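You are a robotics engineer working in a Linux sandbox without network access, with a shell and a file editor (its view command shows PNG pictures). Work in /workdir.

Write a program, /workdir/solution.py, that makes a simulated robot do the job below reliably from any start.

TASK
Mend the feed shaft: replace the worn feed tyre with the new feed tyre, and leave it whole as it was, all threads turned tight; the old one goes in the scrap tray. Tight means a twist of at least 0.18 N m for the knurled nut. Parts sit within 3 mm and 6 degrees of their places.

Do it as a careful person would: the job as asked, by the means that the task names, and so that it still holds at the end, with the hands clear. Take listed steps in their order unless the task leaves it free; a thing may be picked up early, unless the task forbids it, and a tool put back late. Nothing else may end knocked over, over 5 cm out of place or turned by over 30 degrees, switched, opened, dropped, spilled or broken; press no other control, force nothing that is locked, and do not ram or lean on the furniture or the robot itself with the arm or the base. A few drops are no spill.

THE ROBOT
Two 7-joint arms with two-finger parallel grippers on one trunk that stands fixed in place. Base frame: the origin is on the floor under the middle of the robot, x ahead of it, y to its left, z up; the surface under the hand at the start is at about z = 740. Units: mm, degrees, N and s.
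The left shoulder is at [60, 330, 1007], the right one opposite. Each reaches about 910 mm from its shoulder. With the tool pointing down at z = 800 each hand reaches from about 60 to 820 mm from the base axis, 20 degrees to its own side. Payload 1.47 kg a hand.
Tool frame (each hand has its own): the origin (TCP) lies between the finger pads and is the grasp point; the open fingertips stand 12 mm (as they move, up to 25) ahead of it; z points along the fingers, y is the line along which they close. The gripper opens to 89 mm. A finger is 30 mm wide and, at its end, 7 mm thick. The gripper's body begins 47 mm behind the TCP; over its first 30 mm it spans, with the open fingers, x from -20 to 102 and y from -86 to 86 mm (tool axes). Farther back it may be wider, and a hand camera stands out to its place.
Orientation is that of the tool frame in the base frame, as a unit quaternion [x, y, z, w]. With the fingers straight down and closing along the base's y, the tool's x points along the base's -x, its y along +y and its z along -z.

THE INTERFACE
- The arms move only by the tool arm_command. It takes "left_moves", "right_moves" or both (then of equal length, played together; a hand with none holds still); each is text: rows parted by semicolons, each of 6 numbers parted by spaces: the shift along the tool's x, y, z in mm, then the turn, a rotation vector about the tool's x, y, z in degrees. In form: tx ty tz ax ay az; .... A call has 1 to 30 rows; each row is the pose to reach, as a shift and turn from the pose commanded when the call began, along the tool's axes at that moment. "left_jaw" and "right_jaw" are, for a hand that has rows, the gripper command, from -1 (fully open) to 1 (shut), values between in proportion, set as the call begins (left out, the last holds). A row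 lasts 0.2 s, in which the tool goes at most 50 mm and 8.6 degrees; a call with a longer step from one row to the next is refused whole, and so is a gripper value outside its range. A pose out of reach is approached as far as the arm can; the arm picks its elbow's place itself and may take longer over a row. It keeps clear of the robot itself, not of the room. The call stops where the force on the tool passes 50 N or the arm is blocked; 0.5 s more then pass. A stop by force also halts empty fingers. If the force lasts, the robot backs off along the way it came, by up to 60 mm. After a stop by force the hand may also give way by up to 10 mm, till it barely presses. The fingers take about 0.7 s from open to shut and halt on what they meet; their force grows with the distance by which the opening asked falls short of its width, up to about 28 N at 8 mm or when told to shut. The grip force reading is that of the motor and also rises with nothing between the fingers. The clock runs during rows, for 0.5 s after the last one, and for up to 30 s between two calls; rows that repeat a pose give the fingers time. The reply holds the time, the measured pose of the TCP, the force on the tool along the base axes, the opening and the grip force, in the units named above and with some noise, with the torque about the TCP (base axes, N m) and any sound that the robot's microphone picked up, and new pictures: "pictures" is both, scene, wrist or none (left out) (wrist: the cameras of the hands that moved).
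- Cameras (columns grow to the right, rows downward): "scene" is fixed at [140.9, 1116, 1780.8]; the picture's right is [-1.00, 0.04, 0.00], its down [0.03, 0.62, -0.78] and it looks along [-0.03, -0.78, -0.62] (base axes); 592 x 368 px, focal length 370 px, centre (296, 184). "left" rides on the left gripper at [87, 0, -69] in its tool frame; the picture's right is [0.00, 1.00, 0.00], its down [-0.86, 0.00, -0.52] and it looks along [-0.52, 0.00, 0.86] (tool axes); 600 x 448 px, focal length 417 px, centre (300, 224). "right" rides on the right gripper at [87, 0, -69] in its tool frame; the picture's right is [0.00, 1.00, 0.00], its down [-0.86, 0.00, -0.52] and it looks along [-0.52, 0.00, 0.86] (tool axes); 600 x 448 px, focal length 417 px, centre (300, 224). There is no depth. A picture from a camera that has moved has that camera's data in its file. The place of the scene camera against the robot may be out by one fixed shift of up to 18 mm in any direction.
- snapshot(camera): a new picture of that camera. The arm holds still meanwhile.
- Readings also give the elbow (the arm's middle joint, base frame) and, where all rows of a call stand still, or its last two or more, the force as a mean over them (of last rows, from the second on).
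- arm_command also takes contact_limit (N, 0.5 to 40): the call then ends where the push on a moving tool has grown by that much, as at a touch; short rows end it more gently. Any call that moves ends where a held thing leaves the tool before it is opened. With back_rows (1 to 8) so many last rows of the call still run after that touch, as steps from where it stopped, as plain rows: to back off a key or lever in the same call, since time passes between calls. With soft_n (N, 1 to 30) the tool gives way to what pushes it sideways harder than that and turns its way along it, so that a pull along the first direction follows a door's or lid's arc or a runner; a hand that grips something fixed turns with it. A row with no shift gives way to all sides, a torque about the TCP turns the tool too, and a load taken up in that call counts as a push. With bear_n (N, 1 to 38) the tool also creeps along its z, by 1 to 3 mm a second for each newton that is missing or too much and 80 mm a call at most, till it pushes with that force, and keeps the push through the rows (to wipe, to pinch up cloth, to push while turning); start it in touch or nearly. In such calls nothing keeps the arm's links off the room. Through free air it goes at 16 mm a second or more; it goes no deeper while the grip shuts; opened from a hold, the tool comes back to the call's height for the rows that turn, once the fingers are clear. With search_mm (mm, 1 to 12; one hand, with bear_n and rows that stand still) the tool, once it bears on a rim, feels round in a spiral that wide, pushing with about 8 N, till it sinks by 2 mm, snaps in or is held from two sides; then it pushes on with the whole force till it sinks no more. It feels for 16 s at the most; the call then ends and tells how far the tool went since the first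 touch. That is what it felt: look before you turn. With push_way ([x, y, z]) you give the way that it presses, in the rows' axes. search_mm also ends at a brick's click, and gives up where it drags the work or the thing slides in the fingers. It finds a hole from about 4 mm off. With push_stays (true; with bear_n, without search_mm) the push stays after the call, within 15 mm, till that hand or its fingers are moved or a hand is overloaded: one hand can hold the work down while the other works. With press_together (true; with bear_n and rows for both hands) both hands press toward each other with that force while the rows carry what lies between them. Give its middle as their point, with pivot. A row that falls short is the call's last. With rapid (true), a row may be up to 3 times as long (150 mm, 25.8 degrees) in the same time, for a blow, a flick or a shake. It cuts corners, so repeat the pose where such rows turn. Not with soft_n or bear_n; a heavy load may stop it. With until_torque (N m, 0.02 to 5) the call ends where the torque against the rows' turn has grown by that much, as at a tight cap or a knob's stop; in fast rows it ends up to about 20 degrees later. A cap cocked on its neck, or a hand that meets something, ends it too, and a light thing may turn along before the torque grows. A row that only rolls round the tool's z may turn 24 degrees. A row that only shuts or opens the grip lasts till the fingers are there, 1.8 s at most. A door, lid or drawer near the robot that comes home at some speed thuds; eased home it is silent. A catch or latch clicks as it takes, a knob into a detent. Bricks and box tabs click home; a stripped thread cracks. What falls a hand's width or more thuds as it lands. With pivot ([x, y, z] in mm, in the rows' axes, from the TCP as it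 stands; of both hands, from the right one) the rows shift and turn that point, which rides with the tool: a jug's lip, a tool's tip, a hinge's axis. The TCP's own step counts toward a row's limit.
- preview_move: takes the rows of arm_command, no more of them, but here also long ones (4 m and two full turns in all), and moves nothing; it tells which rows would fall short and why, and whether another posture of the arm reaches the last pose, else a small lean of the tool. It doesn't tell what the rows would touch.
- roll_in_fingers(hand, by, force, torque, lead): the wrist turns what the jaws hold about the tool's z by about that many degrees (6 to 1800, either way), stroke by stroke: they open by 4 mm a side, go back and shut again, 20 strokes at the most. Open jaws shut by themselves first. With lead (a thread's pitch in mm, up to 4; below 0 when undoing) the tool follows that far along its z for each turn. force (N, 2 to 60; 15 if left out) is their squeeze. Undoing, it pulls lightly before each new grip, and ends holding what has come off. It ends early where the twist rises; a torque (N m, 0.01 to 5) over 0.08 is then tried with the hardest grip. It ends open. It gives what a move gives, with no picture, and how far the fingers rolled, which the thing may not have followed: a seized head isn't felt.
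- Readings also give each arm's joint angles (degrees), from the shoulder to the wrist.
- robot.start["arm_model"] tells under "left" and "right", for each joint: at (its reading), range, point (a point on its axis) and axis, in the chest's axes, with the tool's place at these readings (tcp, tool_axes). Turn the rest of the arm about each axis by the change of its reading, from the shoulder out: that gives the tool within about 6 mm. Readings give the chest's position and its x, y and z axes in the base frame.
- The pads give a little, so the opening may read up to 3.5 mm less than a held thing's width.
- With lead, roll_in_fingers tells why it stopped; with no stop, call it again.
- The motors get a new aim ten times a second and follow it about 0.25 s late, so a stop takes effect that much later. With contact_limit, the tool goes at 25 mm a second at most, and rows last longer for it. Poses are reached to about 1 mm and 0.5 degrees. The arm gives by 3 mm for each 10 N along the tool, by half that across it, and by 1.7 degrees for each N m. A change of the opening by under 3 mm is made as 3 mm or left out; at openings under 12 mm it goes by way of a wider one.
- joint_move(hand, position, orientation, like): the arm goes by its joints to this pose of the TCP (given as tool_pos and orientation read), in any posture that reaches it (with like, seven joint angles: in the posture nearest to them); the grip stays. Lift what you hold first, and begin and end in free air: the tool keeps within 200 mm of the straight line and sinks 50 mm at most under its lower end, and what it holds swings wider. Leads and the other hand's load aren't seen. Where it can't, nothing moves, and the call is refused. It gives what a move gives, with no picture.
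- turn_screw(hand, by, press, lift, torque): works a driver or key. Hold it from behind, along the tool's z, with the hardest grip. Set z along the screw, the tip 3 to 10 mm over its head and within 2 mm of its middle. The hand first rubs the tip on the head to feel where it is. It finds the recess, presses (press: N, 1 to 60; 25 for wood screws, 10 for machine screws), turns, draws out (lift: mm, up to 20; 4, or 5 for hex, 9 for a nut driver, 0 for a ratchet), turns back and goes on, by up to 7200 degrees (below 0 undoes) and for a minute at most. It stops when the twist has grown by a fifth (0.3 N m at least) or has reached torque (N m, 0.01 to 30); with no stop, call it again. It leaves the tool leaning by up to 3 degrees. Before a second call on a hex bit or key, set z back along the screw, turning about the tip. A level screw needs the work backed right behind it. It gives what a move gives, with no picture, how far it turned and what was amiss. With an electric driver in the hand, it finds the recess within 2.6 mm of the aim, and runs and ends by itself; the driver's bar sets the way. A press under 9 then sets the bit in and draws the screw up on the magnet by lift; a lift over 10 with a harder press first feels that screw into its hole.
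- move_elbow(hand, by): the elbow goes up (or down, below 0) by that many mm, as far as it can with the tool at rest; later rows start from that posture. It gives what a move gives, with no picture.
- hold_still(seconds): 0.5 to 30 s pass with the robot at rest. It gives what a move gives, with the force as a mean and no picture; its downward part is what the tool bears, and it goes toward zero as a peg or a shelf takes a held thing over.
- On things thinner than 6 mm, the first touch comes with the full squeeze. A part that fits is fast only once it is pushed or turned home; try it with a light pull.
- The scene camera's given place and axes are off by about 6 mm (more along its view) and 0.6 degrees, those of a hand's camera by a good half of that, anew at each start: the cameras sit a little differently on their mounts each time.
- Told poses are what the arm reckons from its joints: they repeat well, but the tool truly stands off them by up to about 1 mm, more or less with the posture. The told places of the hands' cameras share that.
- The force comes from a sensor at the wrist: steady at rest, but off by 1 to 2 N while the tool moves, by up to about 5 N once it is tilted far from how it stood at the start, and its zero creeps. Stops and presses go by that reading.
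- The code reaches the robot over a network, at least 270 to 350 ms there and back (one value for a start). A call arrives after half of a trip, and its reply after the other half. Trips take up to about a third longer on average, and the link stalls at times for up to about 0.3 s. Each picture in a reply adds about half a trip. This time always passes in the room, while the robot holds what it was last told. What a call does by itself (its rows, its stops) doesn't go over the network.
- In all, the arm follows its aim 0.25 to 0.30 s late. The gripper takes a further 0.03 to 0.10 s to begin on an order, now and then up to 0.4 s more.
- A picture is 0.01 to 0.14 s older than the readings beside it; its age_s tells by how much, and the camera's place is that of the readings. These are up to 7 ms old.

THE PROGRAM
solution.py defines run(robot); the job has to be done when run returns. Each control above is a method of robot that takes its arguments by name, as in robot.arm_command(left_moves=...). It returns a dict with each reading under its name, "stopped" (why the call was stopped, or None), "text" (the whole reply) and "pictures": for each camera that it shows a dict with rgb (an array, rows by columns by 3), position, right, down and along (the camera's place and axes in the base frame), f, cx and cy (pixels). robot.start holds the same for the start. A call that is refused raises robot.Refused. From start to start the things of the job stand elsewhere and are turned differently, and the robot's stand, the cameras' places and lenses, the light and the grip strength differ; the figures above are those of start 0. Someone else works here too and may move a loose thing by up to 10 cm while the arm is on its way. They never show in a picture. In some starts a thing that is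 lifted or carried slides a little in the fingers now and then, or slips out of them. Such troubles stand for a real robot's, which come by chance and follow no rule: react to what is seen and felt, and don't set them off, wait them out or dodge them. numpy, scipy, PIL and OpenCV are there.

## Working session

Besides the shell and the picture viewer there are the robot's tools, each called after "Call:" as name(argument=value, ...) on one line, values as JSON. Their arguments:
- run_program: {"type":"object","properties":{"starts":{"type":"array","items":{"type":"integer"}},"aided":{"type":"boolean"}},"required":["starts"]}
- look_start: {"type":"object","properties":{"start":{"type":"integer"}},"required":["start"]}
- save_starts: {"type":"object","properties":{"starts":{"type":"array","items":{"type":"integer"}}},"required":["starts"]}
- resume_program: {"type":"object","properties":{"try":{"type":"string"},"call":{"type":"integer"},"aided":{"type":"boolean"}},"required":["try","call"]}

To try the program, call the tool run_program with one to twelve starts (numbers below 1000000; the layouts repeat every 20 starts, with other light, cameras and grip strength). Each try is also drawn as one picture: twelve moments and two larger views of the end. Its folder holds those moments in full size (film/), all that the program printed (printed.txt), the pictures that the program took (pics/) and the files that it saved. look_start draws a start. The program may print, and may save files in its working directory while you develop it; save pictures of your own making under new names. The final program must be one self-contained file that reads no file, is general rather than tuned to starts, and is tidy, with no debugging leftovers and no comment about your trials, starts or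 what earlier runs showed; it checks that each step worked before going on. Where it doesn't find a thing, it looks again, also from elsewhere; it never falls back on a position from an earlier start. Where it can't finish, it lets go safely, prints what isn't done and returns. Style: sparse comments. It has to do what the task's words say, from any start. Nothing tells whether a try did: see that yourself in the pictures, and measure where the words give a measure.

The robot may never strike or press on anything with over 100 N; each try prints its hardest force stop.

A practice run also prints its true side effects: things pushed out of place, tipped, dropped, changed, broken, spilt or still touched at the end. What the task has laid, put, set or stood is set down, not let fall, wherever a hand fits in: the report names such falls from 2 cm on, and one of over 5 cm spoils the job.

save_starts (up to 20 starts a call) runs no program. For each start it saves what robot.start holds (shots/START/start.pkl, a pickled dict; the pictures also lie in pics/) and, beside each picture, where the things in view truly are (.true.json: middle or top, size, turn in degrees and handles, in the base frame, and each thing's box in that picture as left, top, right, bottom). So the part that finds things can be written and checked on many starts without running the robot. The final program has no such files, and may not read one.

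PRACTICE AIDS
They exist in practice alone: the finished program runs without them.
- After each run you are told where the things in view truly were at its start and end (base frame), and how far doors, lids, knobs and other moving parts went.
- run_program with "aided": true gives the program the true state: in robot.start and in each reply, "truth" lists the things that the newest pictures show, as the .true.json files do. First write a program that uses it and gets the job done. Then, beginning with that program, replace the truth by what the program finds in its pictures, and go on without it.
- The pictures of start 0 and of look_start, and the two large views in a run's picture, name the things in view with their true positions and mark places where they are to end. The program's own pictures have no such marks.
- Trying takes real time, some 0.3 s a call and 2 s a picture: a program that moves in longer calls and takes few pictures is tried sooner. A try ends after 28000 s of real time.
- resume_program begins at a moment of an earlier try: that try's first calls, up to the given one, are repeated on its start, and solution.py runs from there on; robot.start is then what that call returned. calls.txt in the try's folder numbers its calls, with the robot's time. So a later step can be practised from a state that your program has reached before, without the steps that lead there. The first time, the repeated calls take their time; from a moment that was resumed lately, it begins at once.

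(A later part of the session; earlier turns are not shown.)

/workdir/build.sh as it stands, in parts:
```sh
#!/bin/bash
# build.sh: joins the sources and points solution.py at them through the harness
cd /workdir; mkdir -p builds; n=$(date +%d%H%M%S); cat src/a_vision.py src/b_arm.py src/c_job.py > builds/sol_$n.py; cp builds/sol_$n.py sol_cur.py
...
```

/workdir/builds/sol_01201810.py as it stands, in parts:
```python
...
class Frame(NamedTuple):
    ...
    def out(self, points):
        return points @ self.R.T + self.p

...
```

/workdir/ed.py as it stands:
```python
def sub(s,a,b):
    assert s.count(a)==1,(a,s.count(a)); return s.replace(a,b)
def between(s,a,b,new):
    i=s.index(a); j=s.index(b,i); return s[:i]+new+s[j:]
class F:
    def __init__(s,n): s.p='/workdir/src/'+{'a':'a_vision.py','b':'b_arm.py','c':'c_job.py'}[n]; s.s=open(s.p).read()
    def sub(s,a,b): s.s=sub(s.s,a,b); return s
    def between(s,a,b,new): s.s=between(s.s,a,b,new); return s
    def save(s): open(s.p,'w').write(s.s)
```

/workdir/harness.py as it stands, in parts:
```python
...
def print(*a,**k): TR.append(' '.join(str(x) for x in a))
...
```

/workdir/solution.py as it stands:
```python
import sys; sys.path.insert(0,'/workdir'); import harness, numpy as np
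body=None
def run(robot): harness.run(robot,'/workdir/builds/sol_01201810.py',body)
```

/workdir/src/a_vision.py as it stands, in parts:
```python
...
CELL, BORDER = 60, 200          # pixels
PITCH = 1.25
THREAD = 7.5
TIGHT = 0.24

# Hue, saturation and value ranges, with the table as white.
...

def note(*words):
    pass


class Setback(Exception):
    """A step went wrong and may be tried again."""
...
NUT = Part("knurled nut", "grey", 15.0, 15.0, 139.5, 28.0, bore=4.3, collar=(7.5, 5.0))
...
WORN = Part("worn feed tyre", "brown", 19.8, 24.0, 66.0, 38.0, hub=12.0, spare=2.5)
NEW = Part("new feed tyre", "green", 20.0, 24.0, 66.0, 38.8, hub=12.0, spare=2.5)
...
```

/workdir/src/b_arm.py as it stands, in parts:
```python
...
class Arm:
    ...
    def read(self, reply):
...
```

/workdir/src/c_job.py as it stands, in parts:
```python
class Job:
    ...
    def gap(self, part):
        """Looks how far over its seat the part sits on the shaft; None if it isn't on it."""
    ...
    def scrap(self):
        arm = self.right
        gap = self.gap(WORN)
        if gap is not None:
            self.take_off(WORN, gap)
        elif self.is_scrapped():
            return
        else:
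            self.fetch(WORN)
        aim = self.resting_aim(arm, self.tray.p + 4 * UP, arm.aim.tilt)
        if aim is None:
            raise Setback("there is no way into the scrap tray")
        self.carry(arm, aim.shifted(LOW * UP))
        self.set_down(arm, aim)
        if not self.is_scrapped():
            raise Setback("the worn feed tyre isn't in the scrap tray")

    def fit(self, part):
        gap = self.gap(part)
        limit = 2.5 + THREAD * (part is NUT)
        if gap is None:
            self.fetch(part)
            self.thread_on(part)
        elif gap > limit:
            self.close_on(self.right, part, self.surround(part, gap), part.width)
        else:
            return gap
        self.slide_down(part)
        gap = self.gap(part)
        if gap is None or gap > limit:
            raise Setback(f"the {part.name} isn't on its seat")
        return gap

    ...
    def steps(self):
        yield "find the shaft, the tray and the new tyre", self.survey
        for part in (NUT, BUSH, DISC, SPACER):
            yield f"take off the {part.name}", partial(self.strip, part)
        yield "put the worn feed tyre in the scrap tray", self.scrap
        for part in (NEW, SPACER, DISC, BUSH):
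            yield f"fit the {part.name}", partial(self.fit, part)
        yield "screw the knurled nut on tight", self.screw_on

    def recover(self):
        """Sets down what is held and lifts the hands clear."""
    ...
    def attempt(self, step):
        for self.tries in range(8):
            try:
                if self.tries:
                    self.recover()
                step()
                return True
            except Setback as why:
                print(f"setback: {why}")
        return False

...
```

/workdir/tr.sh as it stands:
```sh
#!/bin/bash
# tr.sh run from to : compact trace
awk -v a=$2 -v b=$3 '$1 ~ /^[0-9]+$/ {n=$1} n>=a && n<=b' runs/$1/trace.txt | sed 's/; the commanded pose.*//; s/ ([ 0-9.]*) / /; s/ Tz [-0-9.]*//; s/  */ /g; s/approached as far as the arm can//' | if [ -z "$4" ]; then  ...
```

```bash
cd /workdir && ./tr.sh 021_start19 128 175; echo =========; ./tr.sh 021_start12 218 245
```

```text
 128 249.6 r set_down>rise>move [631.2, -329.3, 941.8] w52.4 
 129 250.9 r locate>look_from>move [637.4, -332.3, 942.4] w70.4 
 130 look#32 right locate>look_from>look [drive gear [554.0, -160.0, 774.0] tilt 0 yaw -90.0] [worn feed tyre [639.0, -334.0, 756.0] tilt 0 yaw -94.0]
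 131 254.7 r locate>look_from>move [554.8, 106.2, 942.2] w70.4 
 132 look#33 right locate>look_from>look [brass thumb nut [585.0, 240.0, 540.0] tilt 0 yaw -90.0]
 133 256.5 r circle>look_from>move [533.5, 68.9, 977.2] w88.8 
 134 look#34 right circle>look_from>look
 135 260.7 r circle>look_from>move [535.2, 68.2, 977.7] w88.8 
 136 look#35 right circle>look_from>look
 * hunted new feed tyre [601.98 141.35 756.98] 0.0 0.91 [0.86 0.96]
 138 265.9 r fetch>pick>move [594.7, 140.8, 942.5] w52.8 
 139 267.8 r fetch>pick>move [595.2, 141.3, 826.7] w52.8 
 140 look#36 right fetch>pick>look [brass thumb nut [585.0, 190.0, 540.0] tilt 0 yaw -90.0] [brass thumb nut [585.0, 240.0, 540.0] tilt 0 yaw -90.0]
 * close new feed tyre [601.65 144.22 757.46] 16.32 [0.98 0.98 0.9 ]
!!!!!! setback: the new feed tyre doesn't lie as it seemed to
 141 269.7 r recover>jaw [595.1, 141.3, 826.5] w60.8 
 142 271.4 r recover>rise>move [594.4, 141.2, 941.4] w60.8 
 143 273.2 r recover>rise>move [556.2, 106.9, 943.1] w60.8 
 144 274.3 r locate>look_from>move [557.0, 104.7, 941.4] w70.0 
 145 look#37 right locate>look_from>look [brass thumb nut [585.0, 190.0, 540.0] tilt 0 yaw -90.0] [brass thumb nut [585.0, 240.0, 540.0] tilt 0 yaw -90.0]
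 146 276.6 r circle>look_from>move [512.2, 93.9, 977.2] w88.8 
 147 look#38 right circle>look_from>look
 148 280.6 r circle>look_from>move [511.5, 95.2, 977.2] w88.8 
 149 look#39 right circle>look_from>look
 * hunted new feed tyre [601.62 143.63 758.07] 17.49 0.83 [0.97 0.99]
 150 preview right hand would fall short: row 1, 2 (row 1: the arm is stretched; short by 25.0 mm and 2.0 degrees; another posture of the arm r
 151 preview right hand would fall short: row 4, 5 (row 4: the arm is stretched; short by 23.0 mm and 34.0 degrees; another posture of the arm 
 152 preview right hand would fall short: row 1, 2 (row 1: the arm is stretched; short by 25.0 mm and 4.0 degrees; another posture of the arm r
 153 preview right hand would fall short: row 4, 5 (row 4: the arm is stretched; short by 24.0 mm and 36.0 degrees; another posture of the arm 
 154 preview right hand would fall short: row 1, 2 (row 1: the arm is stretched; short by 25.0 mm and 1.0 degrees; another posture of the arm r
 155 preview right hand would fall short: row 1, 2 (row 1: the arm is stretched; short by 72.0 mm and 21.0 degrees; no clear posture reaches th
 156 preview right hand would fall short: row 2, 3, 4 (row 2: the arm is stretched; short by 20.0 mm and 33.0 degrees; another posture of the a
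 157 preview right hand would fall short: row 1, 2 (row 1: the arm is stretched; short by 68.0 mm and 21.0 degrees; no clear posture reaches th
 158 preview right hand would fall short: row 2, 3, 4 (row 2: the arm is stretched; short by 20.0 mm and 32.0 degrees; another posture of the a
 159 preview right hand would fall short: row 1, 2 (row 1: the arm is stretched; short by 72.0 mm and 20.0 degrees; no clear posture reaches th
 160 preview right hand would fall short: row 4, 5 (row 4: the arm is stretched; short by 27.0 mm and 45.0 degrees; no clear posture reaches th
 161 preview right hand would fall short: row 4, 5, 6 (row 4: the arm is stretched; short by 7.0 mm and 10.0 degrees; no clear posture reaches 
 162 preview right hand would fall short: row 1, 2 (row 1: the arm is stretched; short by 25.0 mm and 2.0 degrees; another posture of the arm r
 163 preview right hand would fall short: row 1, 2 (row 1: the arm is stretched; short by 77.0 mm and 20.0 degrees; no clear posture reaches th
 164 preview right hand would fall short: row 4, 5 (row 4: the arm is stretched; short by 24.0 mm and 33.0 degrees; another posture of the arm 
 165 preview right hand would fall short: row 2, 3, 4, 5 (row 2: the arm is stretched; short by 22.0 mm and 30.0 degrees; another posture of th
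 166 preview right hand would fall short: row 4, 5 (row 4: the arm is stretched; short by 19.0 mm and 29.0 degrees; no clear posture reaches th
 167 preview right hand would fall short: row 4, 5, 6 (row 4: the arm is stretched; short by 4.0 mm and 4.0 degrees; another posture of the arm
 168 preview right hand would fall short: row 1, 2 (row 1: the arm is stretched; short by 25.0 mm and 3.0 degrees; another posture of the arm r
 169 preview right hand would fall short: row 2, 3, 5 (row 2: the arm is stretched; short by 8.0 mm and 12.0 degrees; another posture of the ar
 170 preview right hand would fall short: row 1, 2 (row 1: the arm is stretched; short by 79.0 mm and 22.0 degrees; no clear posture reaches th
 171 preview right hand would fall short: row 4, 5, 6 (row 4: the arm is stretched; short by 15.0 mm and 25.0 degrees; no clear posture reaches
 172 preview right hand would fall short: row 1, 2 (row 1: the arm is stretched; short by 23.0 mm and 8.0 degrees; another posture of the arm r
 173 preview right hand would fall short: row 1, 2, 3 (row 1: the arm is stretched; short by 10.0 mm and 4.0 degrees; no clear posture reaches 
 174 preview right hand would fall short: row 1, 2 (row 1: the arm is stretched; short by 25.0 mm and 7.0 degrees; another posture of the arm r
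 175 preview right hand would fall short: row 1, 2 (row 1: the arm is stretched; short by 81.0 mm and 31.0 degrees; no clear posture reaches th
 * shift right [-9.3 0. 16.3] -128.8 -50.0 42.1 14.0
=========
 218 391.4 r visit_holder>look_from>move [454.3, -8.2, 942.5] w60.0 
 219 look#52 right visit_holder>look_from>look [brass bush [455.0, -10.0, 864.0] tilt 0 yaw -90.0]
 * holder [454.24 -8.99 741.05] 0.18 [0.78 0.94]
 * gap brass bush -0.13 0.84
 220 393.4 r locate>look_from>move [516.3, 84.8, 942.1] w70.0 
 221 look#53 right locate>look_from>look
 223 395.8 r fetch>pick>move [515.5, 85.7, 941.8] w42.0 
 224 397.7 r fetch>pick>move [516.1, 85.0, 807.5] w42.0 
 225 look#54 right fetch>pick>look
 * close knurled nut [516.11 85.26 747.5 ] 0.0 [0.71 0.66]
 226 399.3 r fetch>pick>move [516.4, 85.6, 796.1] w42.0 
 227 401.4 r fetch>pick>move [515.8, 85.4, 766.6] w42.0 
 228 402.9 r pick>close_on>jaw [515.8, 85.5, 767.0] w0.0 
!!!!!! setback: the fingers missed the knurled nut
 229 404.1 r recover>jaw [515.8, 85.5, 767.0] w8.0 
 230 406.2 r recover>rise>move [515.3, 85.5, 942.2] w8.0 
 231 407.8 r locate>look_from>move [515.7, 85.7, 942.0] w70.0 
 232 look#55 right locate>look_from>look [knurled nut [504.0, 144.0, 747.0] tilt 0 yaw 78.0]
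 233 409.8 r circle>look_from>move [498.0, 101.9, 977.4] w88.8 
 234 look#56 right circle>look_from>look
 235 417.8 r circle>look_from>move [498.4, 102.1, 976.8] w88.8 
 236 look#57 right circle>look_from>look
 * hunted knurled nut [501.97 145.43 747.5 ] 0.0 0.87 [0.74 1. ]
 238 429.1 r fetch>pick>move [502.1, 145.3, 942.0] w42.4 
 239 431.0 r fetch>pick>move [502.4, 145.4, 807.7] w42.4 
 240 look#58 right fetch>pick>look
 * close knurled nut [502.15 145.39 747.5 ] 0.0 [1. 0.73 0.63]
 241 432.6 r fetch>pick>move [502.1, 145.7, 796.9] w42.4 
 242 434.7 r fetch>pick>move [502.4, 144.8, 766.2] w42.4 
 243 436.2 r pick>close_on>jaw [502.2, 144.9, 766.5] w27.2 
 244 look#59 right pick>close_on>look [knurled nut [504.0, 144.0, 748.0] tilt 0 yaw 78.0]
 * in hand knurled nut [-0.77 0.11 18.45] [ 0.46 -0.03 -0.54] 0.19 0.81
 245 441.3 r thread_on>carry>move [452.9, -9.2, 943.2] w27.2 
```

View /workdir/runs/021_start19/film.png

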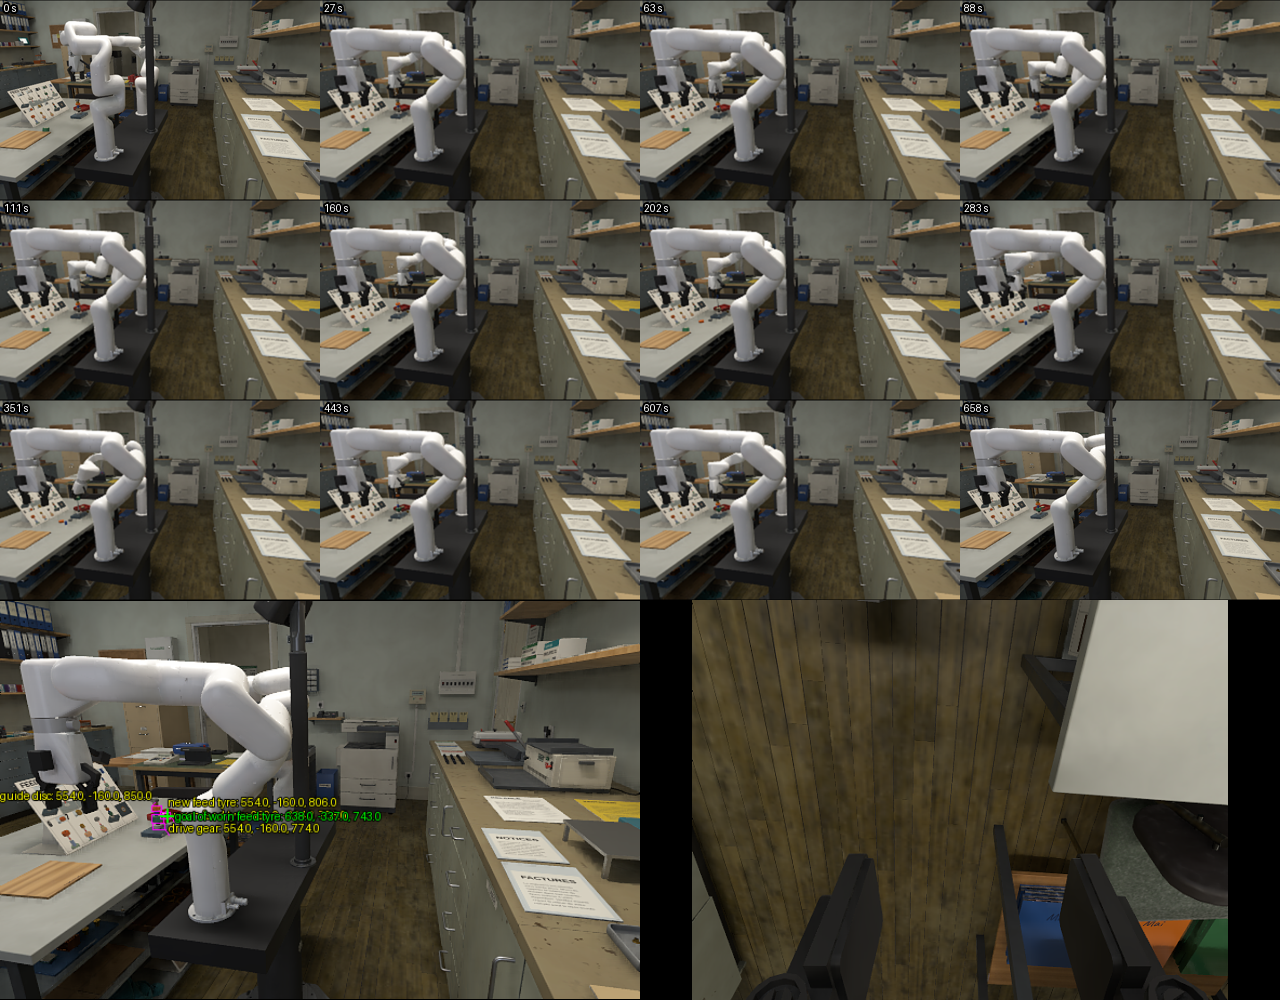

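```bash
cd /workdir && ./tr.sh 021_start19 175 225 q 200 | grep -v preview; cat t10.py
```

```text
 * shift right [-9.3 0. 16.3] -128.8 -50.0 42.1 14.0
 177 294.4 r shift>pick>move [597.8, 138.5, 943.3] F[0.6, -0.4, 0.5] w56.0 q[53, 29, -10, 98, 78, 8, -78] 
 178 296.2 r shift>pick>move [597.6, 138.4, 835.4] F[0.5, -0.2, 0.5] w56.0 q[50, 41, -7, 92, 113, 8, -113] 
 179 look#40 right shift>pick>look [brass thumb nut [585.0, 190.0, 540.0] tilt 0 yaw -90.0] [brass thumb nut [585.0, 240.0, 540.0] tilt 0 yaw -90.0]
 * close new feed tyre [600.98 143.88 759.27] 18.08 [0.98 0.97 0.53]
 180 298.1 r shift>pick>move [597.0, 138.8, 823.5] F[0.4, -0.1, 0.8] w56.0 q[51, 42, -8, 91, 116, 9, -116] 
 181 300.9 r shift>pick>move [596.6, 139.1, 776.6] F[0.5, -0.2, 0.8] w56.0 q[53, 48, -12, 88, 127, 12, -124] 
 182 302.8 r pick>close_on>jaw [596.2, 138.8, 776.5] F[0.0, -0.6, 1.0] w41.6 q[53, 48, -12, 89, 127, 12, -124] 
 183 look#41 right pick>close_on>look [brass thumb nut [585.0, 190.0, 540.0] tilt 0 yaw -90.0] [brass thumb nut [585.0, 240.0, 540.0] tilt 0 yaw -90.0]
 * in hand new feed tyre [-8.97 -0.2 17.76] [-0.56 0.03 0.96] 0.72 0.88
 188 309.2 r put_aside>carry>move [566.7, 108.1, 807.8] F[0.4, 0.0, 0.0] w41.6 q[33, 66, -9, 43, 40, 87, -120] 
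 189 312.4 r put_aside>set_down>move [567.4, 108.5, 776.8] F[0.5, 0.2, 0.2] w41.6 q[33, 69, -8, 43, 40, 84, -121] TOUCH row 11 
 * set down new feed tyre [565.07 109.97 758.22] 2.71
 190 313.6 r set_down>release>jaw [567.4, 108.5, 776.9] F[0.4, 0.2, 0.2] w55.2 q[33, 69, -8, 43, 40, 84, -121] 
 191 315.9 r set_down>rise>move [565.5, 106.9, 932.0] F[0.5, -0.1, 0.3] w55.2 q[29, 66, -2, 23, 34, 102, -109] right hand out of reach, : row 6 (row 6: the arm is stretched; short by 10.0 mm and 0.0 d
 192 318.6 r set_down>rise>move [560.3, 101.0, 931.9] F[0.4, -0.2, 0.3] w55.2 q[52, 42, -19, 63, 13, 76, -106] 
 193 321.2 r rise>refold>move [423.5, -16.0, 1049.8] F[0.4, 0.0, 0.2] w55.2 q[61, 0, -20, 103, 0, 76, -100] 
 194 324.8 r set_down>rise>refold [423.7, -15.5, 1050.3] F[0.6, 0.3, 0.6] w55.2 q[-36, 39, 101, 100, -38, 89, -110] 
 195 327.4 r locate>look_from>move [556.9, 102.9, 942.5] F[0.4, 0.0, 0.3] w70.4 q[9, 57, 66, 59, -50, 89, -119] 
 196 look#42 right locate>look_from>look [new feed tyre [564.0, 108.0, 752.0] tilt 0 yaw -74.0] [brass thumb nut [585.0, 190.0, 540.0] tilt 0 yaw -90.0] [brass thumb nut [585.0, 240.0, 540.0] tilt 0 y
 198 330.1 r fetch>pick>move [555.8, 107.0, 941.4] F[0.1, -0.3, 0.5] w53.2 q[0, 42, 64, 92, -72, 64, -96] 
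 199 331.8 r fetch>pick>move [555.7, 107.9, 820.9] F[0.3, -0.3, 0.5] w53.2 q[3, 52, 56, 95, -84, 57, -86] 
 200 look#43 right fetch>pick>look [brass thumb nut [585.0, 190.0, 540.0] tilt 0 yaw -90.0] [brass thumb nut [585.0, 240.0, 540.0] tilt 0 yaw -90.0]
 * close new feed tyre [564.15 108.16 752. ] 0.0 [0.98 0.93]
 201 333.6 r fetch>pick>move [556.5, 108.2, 809.2] F[0.1, -0.2, 0.4] w53.2 q[4, 53, 55, 95, -85, 56, -85] 
 202 336.1 r fetch>pick>move [557.0, 107.8, 770.7] F[0.3, -0.2, 0.7] w53.2 q[6, 56, 52, 94, -89, 55, -82] 
 203 338.1 r pick>close_on>jaw [556.7, 108.0, 771.0] F[0.3, -0.4, 0.7] w37.7 q[6, 56, 52, 94, -89, 54, -82] 
 204 look#44 right pick>close_on>look [brass thumb nut [585.0, 190.0, 540.0] tilt 0 yaw -90.0] [brass thumb nut [585.0, 240.0, 540.0] tilt 0 yaw -90.0]
 * in hand new feed tyre [ 3.46 -0.08 18.62] [ 0.41 -1. -1.55] 0.2 0.86
 205 344.0 r thread_on>carry>move [545.4, -157.8, 931.4] F[0.2, -0.5, -0.1] w37.7 q[-61, 14, 90, 128, -56, 44, -93] 
 206 look#45 right fit>thread_on>look [new feed tyre [552.0, -161.0, 912.0] tilt 0 yaw -96.0]
 * in hand new feed tyre [ 3.03 -0.52 18.63] [-0.44 -0.44 0. ] 0.08 0.83
 * holder [ 553.39 -159.62 741.4 ] -0.1 [0.79 0.94]
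 207 346.1 r thread_on>settle>move [545.6, -157.5, 920.8] F[0.1, -0.3, 0.0] w37.7 q[-56, 14, 85, 128, -58, 43, -91] 
 208 347.2 r thread_on>settle>move [546.6, -157.2, 920.8] F[0.1, -0.3, -0.1] w37.7 q[-56, 14, 85, 128, -57, 42, -91] 
 209 348.3 r thread_on>settle>move [545.4, -157.6, 920.5] F[-0.1, -0.5, -0.2] w37.7 q[-57, 14, 85, 129, -57, 42, -91] 
 210 349.4 r thread_on>settle>move [545.7, -157.7, 920.5] F[0.1, -0.4, -0.1] w37.7 q[-56, 14, 85, 128, -58, 43, -91] 
 211 351.3 r fit>thread_on>move [547.0, -157.1, 916.0] F[1.0, -0.1, -0.8] w37.7 q[-54, 14, 82, 128, -59, 42, -90] TOUCH row 5 (
 * RIM [ 1.15 0.11 155.85]
 212 371.6 r fit>thread_on>press [548.1, -157.3, 837.3] F[-0.1, -0.2, -0.1] w37.7 q[-35, 25, 62, 128, -77, 43, -76] the right tool went since the first touch: [1.2, -0.3, -64.5]
 213 373.4 r fit>slide_down>move [548.0, -156.8, 824.9] F[-0.1, -0.3, 0.7] w37.7 q[-33, 27, 60, 128, -79, 43, -74] TOUCH row 4 (
 * lowered new feed tyre 0.1
 214 374.7 r slide_down>release>jaw [548.3, -157.9, 825.2] F[0.0, -0.2, 0.1] w51.9 q[-33, 26, 60, 128, -79, 43, -74] 
 215 376.4 r look_from>rise>move [548.5, -156.9, 942.2] F[0.1, -0.6, 0.3] w51.9 q[-63, 9, 91, 127, -49, 42, -98] 
 216 378.4 r look_from>rise>move [548.2, -156.8, 941.9] F[0.0, 0.0, 0.1] w51.9 q[-44, 31, 76, 106, -32, 69, -116] 
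 217 380.0 r visit_holder>look_from>move [555.4, -159.3, 942.0] F[0.0, -0.1, 0.1] w60.1 q[-43, 32, 75, 104, -33, 69, -116] 
 218 look#46 right visit_holder>look_from>look [drive gear [555.0, -160.0, 774.0] tilt 0 yaw -90.0] [new feed tyre [555.0, -160.0, 806.0] tilt 0 yaw -96.0]
 * holder [ 553.49 -159.49 741.4 ] -0.2 [0.74 0.97]
 * gap new feed tyre 2.17 0.77
 219 382.8 r locate>look_from>move [551.6, 8.5, 941.8] F[0.2, 0.0, 0.1] w70.0 q[-10, 43, 65, 84, -39, 77, -117] 
 220 look#47 right locate>look_from>look [brass thumb nut [585.0, 190.0, 540.0] tilt 0 yaw -90.0]
 222 385.4 r fetch>pick>move [551.5, 8.6, 941.8] F[0.1, 0.0, 0.2] w30.0 q[-10, 43, 65, 84, -39, 77, -117] 
 223 387.2 r fetch>pick>move [551.9, 8.9, 823.4] F[0.3, -0.2, 0.0] w30.0 q[-9, 51, 59, 92, -48, 64, -112] 
 224 look#48 right fetch>pick>look [brass thumb nut [585.0, 240.0, 540.0] tilt 0 yaw -90.0]
 * close long spacer [552.5 8.76 753. ] 0.0 [0.97 0.96]
 225 388.9 r fetch>pick>move [552.4, 9.1, 810.7] F[0.1, -0.1, -0.1] w30.0 q[-8, 52, 58, 92, -48, 63, -112] 
from ov import *
import glob,time
for f in sorted(glob.glob('v/case_*.pkl')):
    H,T,st,loose,name=pickle.load(open(f,'rb')); p=PARTS[name]
    j=m.Job.__new__(m.Job); j.holder,j.tray,j.stack,j.loose,j.tries=H,T,[PARTS[n] for n in st],{PARTS[n]:P for n,P in loose.items()},0
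    A=m.Arm.__new__(m.Arm); A.sign=-1; A.shoulder=np.array([60.,-330]); pose=j.loose[p]; t0=time.time()
    gs=j.any_grasps(A,p); ok=[k for k,g in enumerate(gs) if j.fits(A,g.aim(pose),g.width+g.gape,p)]
    if not ok or ok[0]>3: print(f[7:-4],np.round(pose.p-H.p),round(pose.lean),len(ok),len(gs),ok and (ok[0],np.round(gs[ok[0]].point),gs[ok[0]][2:]),'%.1fs'%(time.time()-t0))
```

```bash
cd /workdir && cat > /tmp/g.py <<'EOF'
import glob,re,numpy as np,collections
np.set_printoptions(suppress=True,linewidth=250,precision=1)
D=collections.defaultdict(list)
for f in sorted(glob.glob('runs/01[6-8]_*/trace.txt')+glob.glob('runs/02[1-9]_*/trace.txt')):
    first={};last={}; prev=''
    for l in open(f):
        if 'look#' in l: prev=l
        m=re.match(r'\s+\* gap (.*) (-?[\d.]+) ([\d.]+)$',l)
        if m and 'visit_holder' in prev and float(m[3])>0.47:
            n=m[1].replace('worn ','').replace('new ',''); g=float(m[2])
            if n not in first: first[n]=(g,float(m[3]))
            else: last[n]=(g,float(m[3]))
    for n in last: D[n].append((first[n][0],last[n][0],last[n][0]-np.clip(first[n][0],-2,2),first[n][1],last[n][1]))
for n,v in D.items():
    v=np.array(v); print(n,len(v)); print(' first',v[:,0]); print(' last ',v[:,1]); print(' diff ',v[:,2]); print(' merit min',v[:,3].min(),v[:,4].min())
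EOF
python3 /tmp/g.py
```

```text
feed tyre 24
 first [ 0.7 -0.5  0.6  2.5  0.1 -0.6  0.6  1.1  1.   1.4 -0.4 -0.6 -0.8  0.7  1.4 -0.3  0.9 -0.5  0.5  0.5  0.2  0.7  1.3  0.4]
 last  [-0.4  0.1  1.4  0.8  0.4 -0.7 -0.2  0.7  1.   2.7  0.1 -0.6  0.6  1.6  2.6  1.   0.2 -0.9 -0.3  1.   0.   2.2 -0.1 -0.3]
 diff  [-1.1  0.6  0.7 -1.2  0.3 -0.1 -0.8 -0.4 -0.1  1.3  0.4  0.   1.3  0.9  1.2  1.3 -0.7 -0.4 -0.8  0.4 -0.1  1.5 -1.4 -0.7]
 merit min 0.72 0.72
long spacer 24
 first [-0.3 -0.5  1.1  0.8 -0.  -0.8  0.2  1.1  0.3  1.5  1.2 -0.5 -0.5  0.7  0.8 -0.7  0.9 -0.3  0.5 -0.   0.6  0.9  1.2  0.1]
 last  [-1.3 -0.4  0.4  1.9 -1.  -0.8  0.3  0.2  0.2 -0.1  1.6  0.6 -0.2  1.6  1.3  1.3  1.2  0.5 -1.2 -0.3 -0.3  2.6  2.2 -0.3]
 diff  [-1.   0.1 -0.6  1.2 -1.   0.1  0.2 -0.9 -0.1 -1.5  0.4  1.1  0.3  1.   0.6  2.   0.3  0.8 -1.6 -0.3 -0.9  1.6  1.  -0.4]
 merit min 0.78 0.79
guide disc 24
 first [ 0.6 -0.   1.3  0.8 -0.1 -0.8  0.1  0.5  1.1  1.2  0.6 -0.7 -0.6  0.5  0.7 -0.9  1.8 -0.3  0.4  1.2  0.4  0.8  0.8  0. ]
 last  [ 0.  -1.5  0.6  1.1  0.6 -0.3  1.3 -0.7 -0.3  0.5 -0.8 -0.9  0.3  0.8  0.1 -1.1 -0.2 -0.2 -0.6 -1.6 -0.1  0.1  0.9 -0.2]
 diff  [-0.5 -1.5 -0.7  0.4  0.7  0.5  1.2 -1.2 -1.3 -0.7 -1.5 -0.2  0.9  0.3 -0.6 -0.2 -2.   0.1 -1.  -2.8 -0.5 -0.7  0.1 -0.2]
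 merit min 0.86 0.87
brass bush 24
 first [-0.8 -0.7  0.9  0.6 -0.3 -1.1 -0.4  0.8  0.3  0.9  0.4  0.9 -0.6  0.3  0.3  0.1  0.5 -0.5  0.3 -0.7  0.3  0.6  0.7 -0.1]
 last  [-0.3 -0.9 -0.3 -0.1 -0.1  0.2  1.1  0.2 -0.3  0.9  0.3 -1.2 -0.1  0.2  0.1 -0.3 -0.3 -0.8  0.4 -0.2 -0.1  0.8 -0.2 -1. ]
 diff  [ 0.5 -0.2 -1.2 -0.7  0.2  1.2  1.5 -0.6 -0.6  0.  -0.1 -2.2  0.5 -0.  -0.2 -0.4 -0.8 -0.3  0.   0.5 -0.4  0.2 -0.9 -0.9]
 merit min 0.65 0.66
knurled nut 24
 first [-0.5  0.9 -0.1  0.9  0.8 -0.6  0.4  0.9  1.3  1.3  0.8 -0.5 -0.6  0.5  0.3  0.2  0.4 -0.3  0.1 -0.   0.7  0.9  1.   0.3]
 last  [ 0.5  0.8  0.9  1.1  0.  -0.5  0.4  1.   1.5  1.2  1.2  0.6 -0.6  0.6  0.4  0.2  1.6 -0.1  0.4  0.1  0.8  1.2  0.2  0.3]
 diff  [ 1.  -0.1  1.   0.1 -0.7  0.1 -0.   0.1  0.2 -0.1  0.4  1.1  0.   0.1  0.1  0.   1.2  0.2  0.3  0.1  0.1  0.2 -0.8  0.1]
 merit min 0.74 0.74
```

```bash
cd /workdir && cat > /tmp/e.py <<'EOF'
import sys; sys.path.insert(0,'/workdir')
from ed import *
c=F('c')
c.sub("        limit = 2.5 + THREAD * (part is NUT)\n","        limit = 4.0 + THREAD * (part is NUT)\n")
c.sub("        gap = self.gap(WORN)\n","        gap = None if NEW in self.stack else self.gap(WORN)\n")
c.sub('''        yield "screw the knurled nut on tight", self.screw_on
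''','''        yield "screw the knurled nut on tight", self.screw_on
        yield "see that the worn feed tyre is still in the tray", self.scrap
''')
c.sub('''        for self.tries in range(8):
            try:
                if self.tries:
                    self.recover()
                step()
                return True
            except Setback as why:
''','''        for tries in range(8):
            self.tries = tries
            try:
                if tries:
                    self.recover()
                step()
                return True
            except Exception as why:
''')
c.save()
a=F('a')
a.sub('''PITCH = 1.25
THREAD = 7.5
TIGHT = 0.24
''','''PITCH, THREAD = 1.25, 7.5       # the nut's lead, and how far it runs
TIGHT = 0.24                    # N m, with a margin
''')
a.save()
EOF
python3 /tmp/e.py; grep -n '"""\|# ' src/*.py | cut -c1-170 | wc -l; grep -n -B1 '"""' src/*.py | grep -v '^--' | sed 's/^src\/\(.\)_[a-z]*.py/\1/' | cut -c1-150
```

```text
112
a:1:"""Mends the feed shaft: strips it down to the worn tyre, fits the new one and builds it up again."""
a-42-class Setback(Exception):
a:43:    """A step went wrong and may be tried again."""
a-78-def finger_reach(width):
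a:79:    """How far the fingertips stand ahead of the TCP at this opening."""
a-83-def finger_boxes(width):
a:84:    """The finger on the tool's +y side, as boxes in the tool frame."""
a-104-class Frame(NamedTuple):
a:105:    """A place and an orientation."""
a-126-class Body:
a:127:    """Coaxial cylinders (radius, bottom, top), further circles (radius, z) and a block under them.
a-129-    Covers are cylinders that only hide things.
a:130:    """
a-144-    def edges(self, view, pose):
a:145:        """Points on the edges that face the camera, and the edges' directions."""
a-172-    def outline(self, view, pose):
a:173:        """Those of the edges that are in the picture."""
a-179-class Part(Body):
a:180:    """A ring of the stack, about its middle. seat is that middle's height on the shaft."""
a-197-    def depth(self, R):
a:198:        """How far the lowest point lies under the middle."""
a-201-    def lean(self, R):
a:202:        """How far it is from standing the right way up."""
a-205-    def hold(self, tilt, lying=False):
a:206:        """Where its middle goes in the tool frame, with the fingers reaching almost down to its support."""
a-216-    def threaded(self, z):
a:217:        """Its look with the shaft through it and its middle at this height."""
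a-222-    def coloured(self, view, pose, wall=True):
a:223:        """The share of its visible surface that has its colour."""
a-243-def holder_body(stack, with_parts=False):
a:244:    """The holder about the middle of its foot. The parts on it have play, so they mostly just hide it."""
a-252-class View:
a:253:    """A hand camera's picture, with the camera's mount corrected."""
a-273-    def seeking(self, part, body, pose):
a:274:        """The same view, with the outline of the part's colour as an edge and the body in the way."""
a-296-    def sees(self, points, margin=1.2):
a:297:        """Which points lie in the picture and not behind a finger."""
a-319-    def edge_maps(self):
a:320:        """The strength of edges by the direction of their normal, in steps of 15 degrees, with a wide border."""
a-336-    def steel(self):
a:337:        """Grey that is bluer than the table around it, or clearly lighter or darker."""
a-345-    def blobs(self, colour, z):
a:346:        """Patches of a colour, as their outlines and areas on the level z."""
a-367-def edge_match(body, view, pose, shifts=np.zeros((1, 3))):
a:368:    """How well the picture's edges follow the body's outline, 0 to 1, for each shift of the pose."""
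a-376-def best_match(body, view, poses, shifts, cost=0.0):
a:377:    """The best shift of each pose, best first, as (match, pose). cost is charged for each mm of shift."""
a-385-def nearest_edges(view, points, ways, window):
a:386:    """For each point the offset to the picture's edge along its normal, that normal and a weight."""
a-400-def refine(body, views, pose, slack, axes=np.eye(3), windows=(4, 3, 2, 2), mount=None):
a:401:    """Fits a pose to the edges. slack: how far it may shift along and turn about the axes.
a-403-    A given mount of the camera is fitted along with it, in place.
a:404:    """
a-437-def fit_mount(body, views, pose, slack):
a:438:    """The body's pose and the camera's mount on which views from several sides agree."""
a-451-def find_block(body, view, colour, plausible=lambda pose: True):
a:452:    """Finds the holder's plate or the tray by colour and size."""
a-468-def likeness(part, view, pose):
a:469:    """How much the picture looks like the part at this pose, 0 to 1."""
a-475-def fit_loose(part, views, pose):
a:476:    """Refines a loose part's pose; one that may just stand or lie is fitted as that. Returns its likeness too."""
a-511-def scan(part, view, pixel):
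a:512:    """For each way in which the part may rest, where it best matches the edges in the cell round this pixel."""
a-528-def guesses(part, view, plausible):
a:529:    """Poses at which the picture may show the part, best first."""
a-545-def find_standing(part, view, expected):
a:546:    """The pose of a part that stands on the table near where it is expected, or None."""
a-553-def find_again(part, views, pose, depth):
a:554:    """Fits a part that the first view shows at the pose, give or take the depth, to all views."""
a-561-def find_in_hand(part, view, grip):
a:562:    """Where the part now sits in the tool frame, given where it last sat; None if it isn't seen there."""
a-579-def gap_on_shaft(part, view, holder):
a:580:    """How far over its seat the part sits on the shaft; None if it isn't seen there."""
b-3-class Aim(NamedTuple):
b:4:    """A pose of the TCP. At yaw 0 the camera faces the robot; a positive tilt dips the camera."""
b-27-def aim_for(point, in_tool, yaw, tilt=0.0):
b:28:    """The aim that brings a point of the tool frame to a point of the room."""
b-33-class Grasp(NamedTuple):
b:34:    """Where a part's middle goes in the tool frame, how the hand is turned, and the opening on the part."""
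b-45-def hand_hull(width):
b:46:    """Points on the outside of the hand and the wrist, in the tool frame."""
b-81-    def resync(self):
b:82:        """Takes the measured pose for the commanded one. The yaw counts whole turns, as the wrist does."""
b-93-    def yaw_at(self, point, yaw=None):
b:94:        """The given yaw as the wrist can have it there; by default an easy one."""
b-98-    def over(self, point, z=CRUISE, reach=660.0):
b:99:        """An upright aim over the point, or as near to that as the arm gets."""
b-104-    def forearm(self, aim):
b:105:        """Points on the forearm's middle line, for the ways in which the arm may set its elbow."""
b-149-    def move(self, *path, step=32.0, width=None, touch=None):
b:150:        """Goes through the aims. With touch (N) it ends at a contact, and tells whether it did."""
b-192-    def roll(self, degrees, rise, width, swing=23.0, **options):
b:193:        """Sets the jaws, then turns the upright tool (anticlockwise above 0). Tells whether the twist stopped it."""
b-203-    def press(self, shifts, **options):
b:204:        """Bears down lightly while going through sideways shifts."""
b-212-    def grip(self):
b:213:        """The held part's pose in the tool frame."""
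b-216-    def regard(self, view):
b:217:        """Follows a slide of the held part; tells whether it is seen."""
b-231-    def refold(self):
b:232:        """Goes high over the table and takes an easy posture there, with the elbow out."""
b-244-    def rise(self):
b:245:        """Lifts the empty hand to where it may move about, and sets it upright."""
c-29-    def sweep(self, near):
c:30:        """Views of the whole table from high up, nearest first, and from other places at each try."""
c-76-    def calibrate(self, arm):
c:77:        """Fits the camera's mount to views of the holder from several sides."""
c-103-    def track_holder(self, view):
c:104:        """Updates the holder's pose from a close view; tells whether it is about where it was."""
c-115-    def visit_holder(self, swing=0.0):
c:116:        """Brings the open right hand over the shaft and returns its view."""
c-128-    def gap(self, part):
c:129:        """Looks how far over its seat the part sits on the shaft; None if it isn't on it."""
c-141-    def in_work_area(self, point, margin):
c:142:        """Whether a loose part can be here: on the table, in reach and not in the shaft's way."""
c-153-    def circle(self, near):
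c:154:        """Views of a place from four sides."""
c-160-    def hunt(self, part, near):
c:161:        """Searches until two views agree on the part's pose. Returns that and the views that show it best."""
c-198-    def locate(self, part):
c:199:        """Finds a loose part and returns the views that show it."""
c-212-    def headroom(self, points, margin, but=None):
c:213:        """How far each point has to rise to be over all known things that are within the margin of it."""
c-230-    def forearm_room(self, arm, aim):
c:231:        """How far the forearm has to rise to be clear of the shaft."""
c-236-    def fits(self, arm, aim, opening, part):
c:237:        """Whether the arm has room at the aim without leaning over what stands behind the work."""
c-246-    def free_spots(self, arm, near):
c:247:        """Places on the bare table with room for a part and the fingers; near ones far from the edge first."""
c-265-    def yaws(self, arm, point):
c:266:        """Yaws for working at a point, easiest first; after repeated setbacks others come first."""
c-270-    def square_yaws(self, arm, point):
c:271:        """Yaws along the sides of the holder and the tray."""
c-275-    def choose(self, arm, part, pose, grasps):
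c:276:        """The first of the grasps for which there is room and which the arm reaches, or None."""
c-288-    def working_grasps(self, part, point):
c:289:        """Grasps of a standing part with which the right hand can put it on the shaft."""
c-292-    def any_grasps(self, arm, part):
c:293:        """Grasps of a part however it rests, first those with which it can be stood up."""
c-319-    def close_on(self, arm, part, pose, width):
c:320:        """Grips a part that rests at the pose, and notes how it sits in the hand."""
c-357-    def carry(self, arm, goal):
c:358:        """Takes the held part to the goal, as low as the things on the way allow."""
c-372-    def set_down(self, arm, aim):
c:373:        """Lowers the held part to the aim and lets go once it bears on something."""
c-383-    def resting_aim(self, arm, spot, tilt):
c:384:        """An aim at which the held part or the fingers touch down at the spot, or None."""
c-392-    def put_aside(self, arm):
c:393:        """Sets the held part down on a free place of the table, as upright as the hand can."""
c-406-    def drag(self, arm, part):
c:407:        """Draws a part toward the open table with the shut fingers' tips on its top. Tells whether it could."""
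c-434-    def shift(self, part, views):
c:435:        """Stands a part up, or brings it to where the right hand can take it."""
c-448-    def fetch(self, part):
c:449:        """Ends with the part standing in the right hand."""
c-465-    def surround(self, part, gap):
c:466:        """Lowers the open fingers round the top part and returns its pose."""
c-480-    def wind(self, wrist):
c:481:        """Turns the open hand to about this wrist angle and centres it on the nut. Returns the nut's gap."""
c-491-    def unscrew(self):
c:492:        """Turns the nut until a light pull lifts it, and returns its pose."""
c-517-    def shaft_aim(self, z):
c:518:        """The aim that holds the part upright on the shaft's axis with its underside at z."""
c-524-    def thread_on(self, part):
c:525:        """Puts the held part over the shaft's tip."""
c-546-    def centre_in_play(self):
c:547:        """Feels the held part's play round the shaft, just over where it stands, and goes to the middle of it."""
c-559-    def slide_down(self, part):
c:560:        """Lowers the held part to its seat. It may catch on the shoulder under the thread."""
c-576-    def run_down(self):
c:577:        """Turns the nut until it binds, and tells whether it is down then."""
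c-586-    def tighten(self):
c:587:        """Turns the nut slowly up to the twist, then by small steps until the resting wrist reads it."""
c-669-    def recover(self):
c:670:        """Sets down what is held and lifts the hands clear."""
```

```bash
cd /workdir && cat > /tmp/e.py <<'EOF'
import re
drop="""finger_reach Frame outline depth lean threaded coloured View sees blobs best_match nearest_edges fit_mount find_block likeness guesses
find_standing find_again aim_for hand_hull over press grip refold rise sweep calibrate visit_holder in_work_area circle locate forearm_room free_spots
square_yaws choose working_grasps close_on carry set_down resting_aim put_aside fetch surround shaft_aim thread_on recover gap_on_shaft regard forearm""".split()
n=0
for f in ['a_vision','b_arm','c_job']:
    p=f'/workdir/src/{f}.py'; L=open(p).read().split('\n'); out=[]
    for i,l in enumerate(L):
        m=re.match(r'\s*(?:def|class) (\w+)',L[i-1]) if i else None
        if m and m[1] in drop and re.match(r'\s*""".*"""$',l): n+=1; continue
        out.append(l)
    open(p,'w').write('\n'.join(out))
print(n)
EOF
python3 /tmp/e.py
cat > final.sh <<'EOF'
#!/bin/bash
# final.sh: the self-contained solution.py
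cd /workdir; python3 - <<'PY'
import re
s=''.join(open(f'src/{n}.py').read() for n in ('a_vision','b_arm','c_job'))
s=s.replace('def note(*words):\n    pass\n\n\n','')
s=re.sub(r'(?m)^ *note\(.*\)\n','',s)
assert 'note(' not in s
open('solution.py','w').write(s)
PY
python3 -m pyflakes solution.py 2>/dev/null; python3 -c "import solution"; wc -l solution.py; awk 'length>120' solution.py; cp solution.py builds/final_$(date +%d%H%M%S).py
EOF
chmod +x final.sh; ./final.sh; python3 - <<'EOF'
import ast,collections,re
s=open('/workdir/solution.py').read(); t=ast.parse(s)
names=collections.Counter(re.findall(r'\w+',s))
for n in ast.walk(t):
    if isinstance(n,(ast.FunctionDef,ast.ClassDef)) and names[n.name]<2: print('unused',n.name)
    if isinstance(n,ast.FunctionDef):
        st={x.id for x in ast.walk(n) if isinstance(x,ast.Name) and isinstance(x.ctx,ast.Store)}|{a.arg for a in n.args.args}
        ld={x.id for x in ast.walk(n) if isinstance(x,ast.Name) and isinstance(x.ctx,ast.Load)}
        if st-ld-{'_','self'}: print(n.name,st-ld-{'_','self'})
for n in t.body:
    if isinstance(n,ast.Assign):
        for x in ast.walk(n.targets[0]):
            if isinstance(x,ast.Name) and names[x.id]<2: print('unused const',x.id)
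    if isinstance(n,(ast.Import,ast.ImportFrom)):
        for a in n.names:
            if names[a.asname or a.name]<2: print('unused import',a.name)
attrs=collections.Counter((x.attr,type(x.ctx).__name__) for x in ast.walk(t) if isinstance(x,ast.Attribute))
print([a for (a,c) in attrs if c=='Store' and (a,'Load') not in attrs])
print(s.count('"""')//2, s.count('# '))
EOF
```

```text
49
1495 solution.py
[]
37 24
```

```bash
cd /workdir && sed -n 1,60p solution.py; echo ...; sed -n '/^    def tighten/,$p' solution.py; grep -n "^$" solution.py | awk -F: 'p==$1-1 && q==$1-2 {print "3 blanks at",$1} {q=p; p=$1}'
```

```text
"""Mends the feed shaft: strips it down to the worn tyre, fits the new one and builds it up again."""
from contextlib import suppress
from copy import copy
from functools import cached_property, partial
from itertools import chain, product
from typing import NamedTuple

import cv2
import numpy as np

UP = np.array([0.0, 0.0, 1.0])
TABLE = 740.0
SHAFT_TOP = TABLE + 147.0
CRUISE = SHAFT_TOP + 55.0       # TCP height for looking and for moving about
LOW = 34.0                      # parts are carried this far over the table
OPEN = 88.8
GAPE = 14.0                     # how much wider than a part the fingers open
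FOREARM = 108.0                 # the forearm's middle line keeps this far from the shaft
TILTS = np.arange(-50.0, 31.0, 5.0)
CELL, BORDER = 60, 200          # pixels
PITCH, THREAD = 1.25, 7.5       # the nut's lead, and how far it runs
TIGHT = 0.24                    # N m, with a margin

# Hue, saturation and value ranges, with the table as white.
COLOURS = {
    "orange": ((9, 30), (0.6, 1.0), (0.2, 9.0)),
    "brass": ((30, 62), (0.42, 1.0), (0.15, 9.0)),
    "blue": ((212, 245), (0.42, 1.0), (0.1, 9.0)),
    "green": ((115, 172), (0.22, 1.0), (0.08, 9.0)),
    "brown": ((8, 42), (0.2, 0.58), (0.1, 0.72)),
    "red": ((-14, 9), (0.42, 1.0), (0.2, 9.0)),
    "grey": ((-60, 300), (0.0, 0.3), (0.0, 9.0)),
    "slate": ((195, 230), (0.13, 0.38), (0.3, 0.95)),
    "table": ((-60, 300), (0.0, 0.085), (0.6, 1.4)),
}


class Setback(Exception):
    """A step went wrong and may be tried again."""


def unit(v):
    return v / np.maximum(np.linalg.norm(v, axis=-1, keepdims=True), 1e-9)


def turn(degrees):
    return cv2.Rodrigues(np.radians(np.asarray(degrees, float)))[0]


def turn_of(matrix):
    return np.degrees(cv2.Rodrigues(matrix)[0].ravel())


def wrap(degrees):
    return (degrees + 180.0) % 360.0 - 180.0


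def bearing(v):
    return np.degrees(np.arctan2(v[1], v[0]))

...
    def tighten(self):
        """Turns the nut slowly up to the twist, then by small steps until the resting wrist reads it."""
        arm = self.right
        arm.jaw(NUT.width + 12)
        self.wind(-90.0)
        rest = arm.twist
        arm.jaw(0.0)
        if arm.roll(-45.0, -0.15, 0.0, swing=2.0, until_torque=TIGHT - 0.04):
            for _ in range(14):
                arm.roll(-3.0, 0.0, 0.0, swing=1.5)
                if arm.twist - rest > TIGHT:
                    return arm.jaw(NUT.width + 12)
        raise Setback("the knurled nut doesn't get tight")

    # ---- the steps

    def strip(self, part):
        gap = self.gap(part)
        if gap is not None:
            self.take_off(part, gap)
            self.put_aside(self.right)
        self.locate(part)

    def is_scrapped(self):
        self.find_tray(self.locate(WORN), self.tray.p)
        pose = self.loose[WORN]
        return abs(self.tray.into(pose.p)[:2]).max() < 45 and pose.p[2] < TABLE + 30

    def scrap(self):
        arm = self.right
        gap = None if NEW in self.stack else self.gap(WORN)
        if gap is not None:
            self.take_off(WORN, gap)
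        elif self.is_scrapped():
            return
        else:
            self.fetch(WORN)
        aim = self.resting_aim(arm, self.tray.p + 4 * UP, arm.aim.tilt)
        if aim is None:
            raise Setback("there is no way into the scrap tray")
        self.carry(arm, aim.shifted(LOW * UP))
        self.set_down(arm, aim)
        if not self.is_scrapped():
            raise Setback("the worn feed tyre isn't in the scrap tray")

    def fit(self, part):
        gap = self.gap(part)
        limit = 4.0 + THREAD * (part is NUT)
        if gap is None:
            self.fetch(part)
            self.thread_on(part)
        elif gap > limit:
            self.close_on(self.right, part, self.surround(part, gap), part.width)
        else:
            return gap
        self.slide_down(part)
        gap = self.gap(part)
        if gap is None or gap > limit:
            raise Setback(f"the {part.name} isn't on its seat")
        return gap

    def screw_on(self):
        self.surround(NUT, self.fit(NUT))
        if not self.run_down():
            self.right.jaw(NUT.width + 12)
            self.strip(NUT)
            raise Setback("the knurled nut didn't run down its thread")
        self.tighten()
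        gap = self.gap(NUT)
        if gap is None or gap > 2.5:
            raise Setback("the knurled nut isn't down")

    def steps(self):
        yield "find the shaft, the tray and the new tyre", self.survey
        for part in (NUT, BUSH, DISC, SPACER):
            yield f"take off the {part.name}", partial(self.strip, part)
        yield "put the worn feed tyre in the scrap tray", self.scrap
        for part in (NEW, SPACER, DISC, BUSH):
            yield f"fit the {part.name}", partial(self.fit, part)
        yield "screw the knurled nut on tight", self.screw_on
        yield "see that the worn feed tyre is still in the tray", self.scrap

    def recover(self):
        for arm in (self.right, self.left):
            if arm.held:
                middle = arm.tool.out(arm.grip.p)
                if apart(middle, self.holder.p) < 5 and arm.underside() < SHAFT_TOP - 3:
                    self.slide_down(arm.held)
                else:
                    self.put_aside(arm)
            if arm.aim.p[2] < CRUISE - 5:
                arm.jaw(arm.width + 8)
            arm.rise()

    def attempt(self, step):
        for tries in range(8):
            self.tries = tries
            try:
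                if tries:
                    self.recover()
                step()
                return True
            except Exception as why:
                print(f"setback: {why}")
        return False

    def withdraw(self):
        self.recover()
        self.right.park()
        self.left.park()


def run(robot):
    job = Job(robot)
    steps = list(job.steps())
    while steps and job.attempt(steps[0][1]):
        steps.pop(0)
    if not job.attempt(job.withdraw):
        steps.append(("clear the hands", None))
    print("not done: " + "; ".join(name for name, _ in steps) if steps else "the feed shaft is mended")
```

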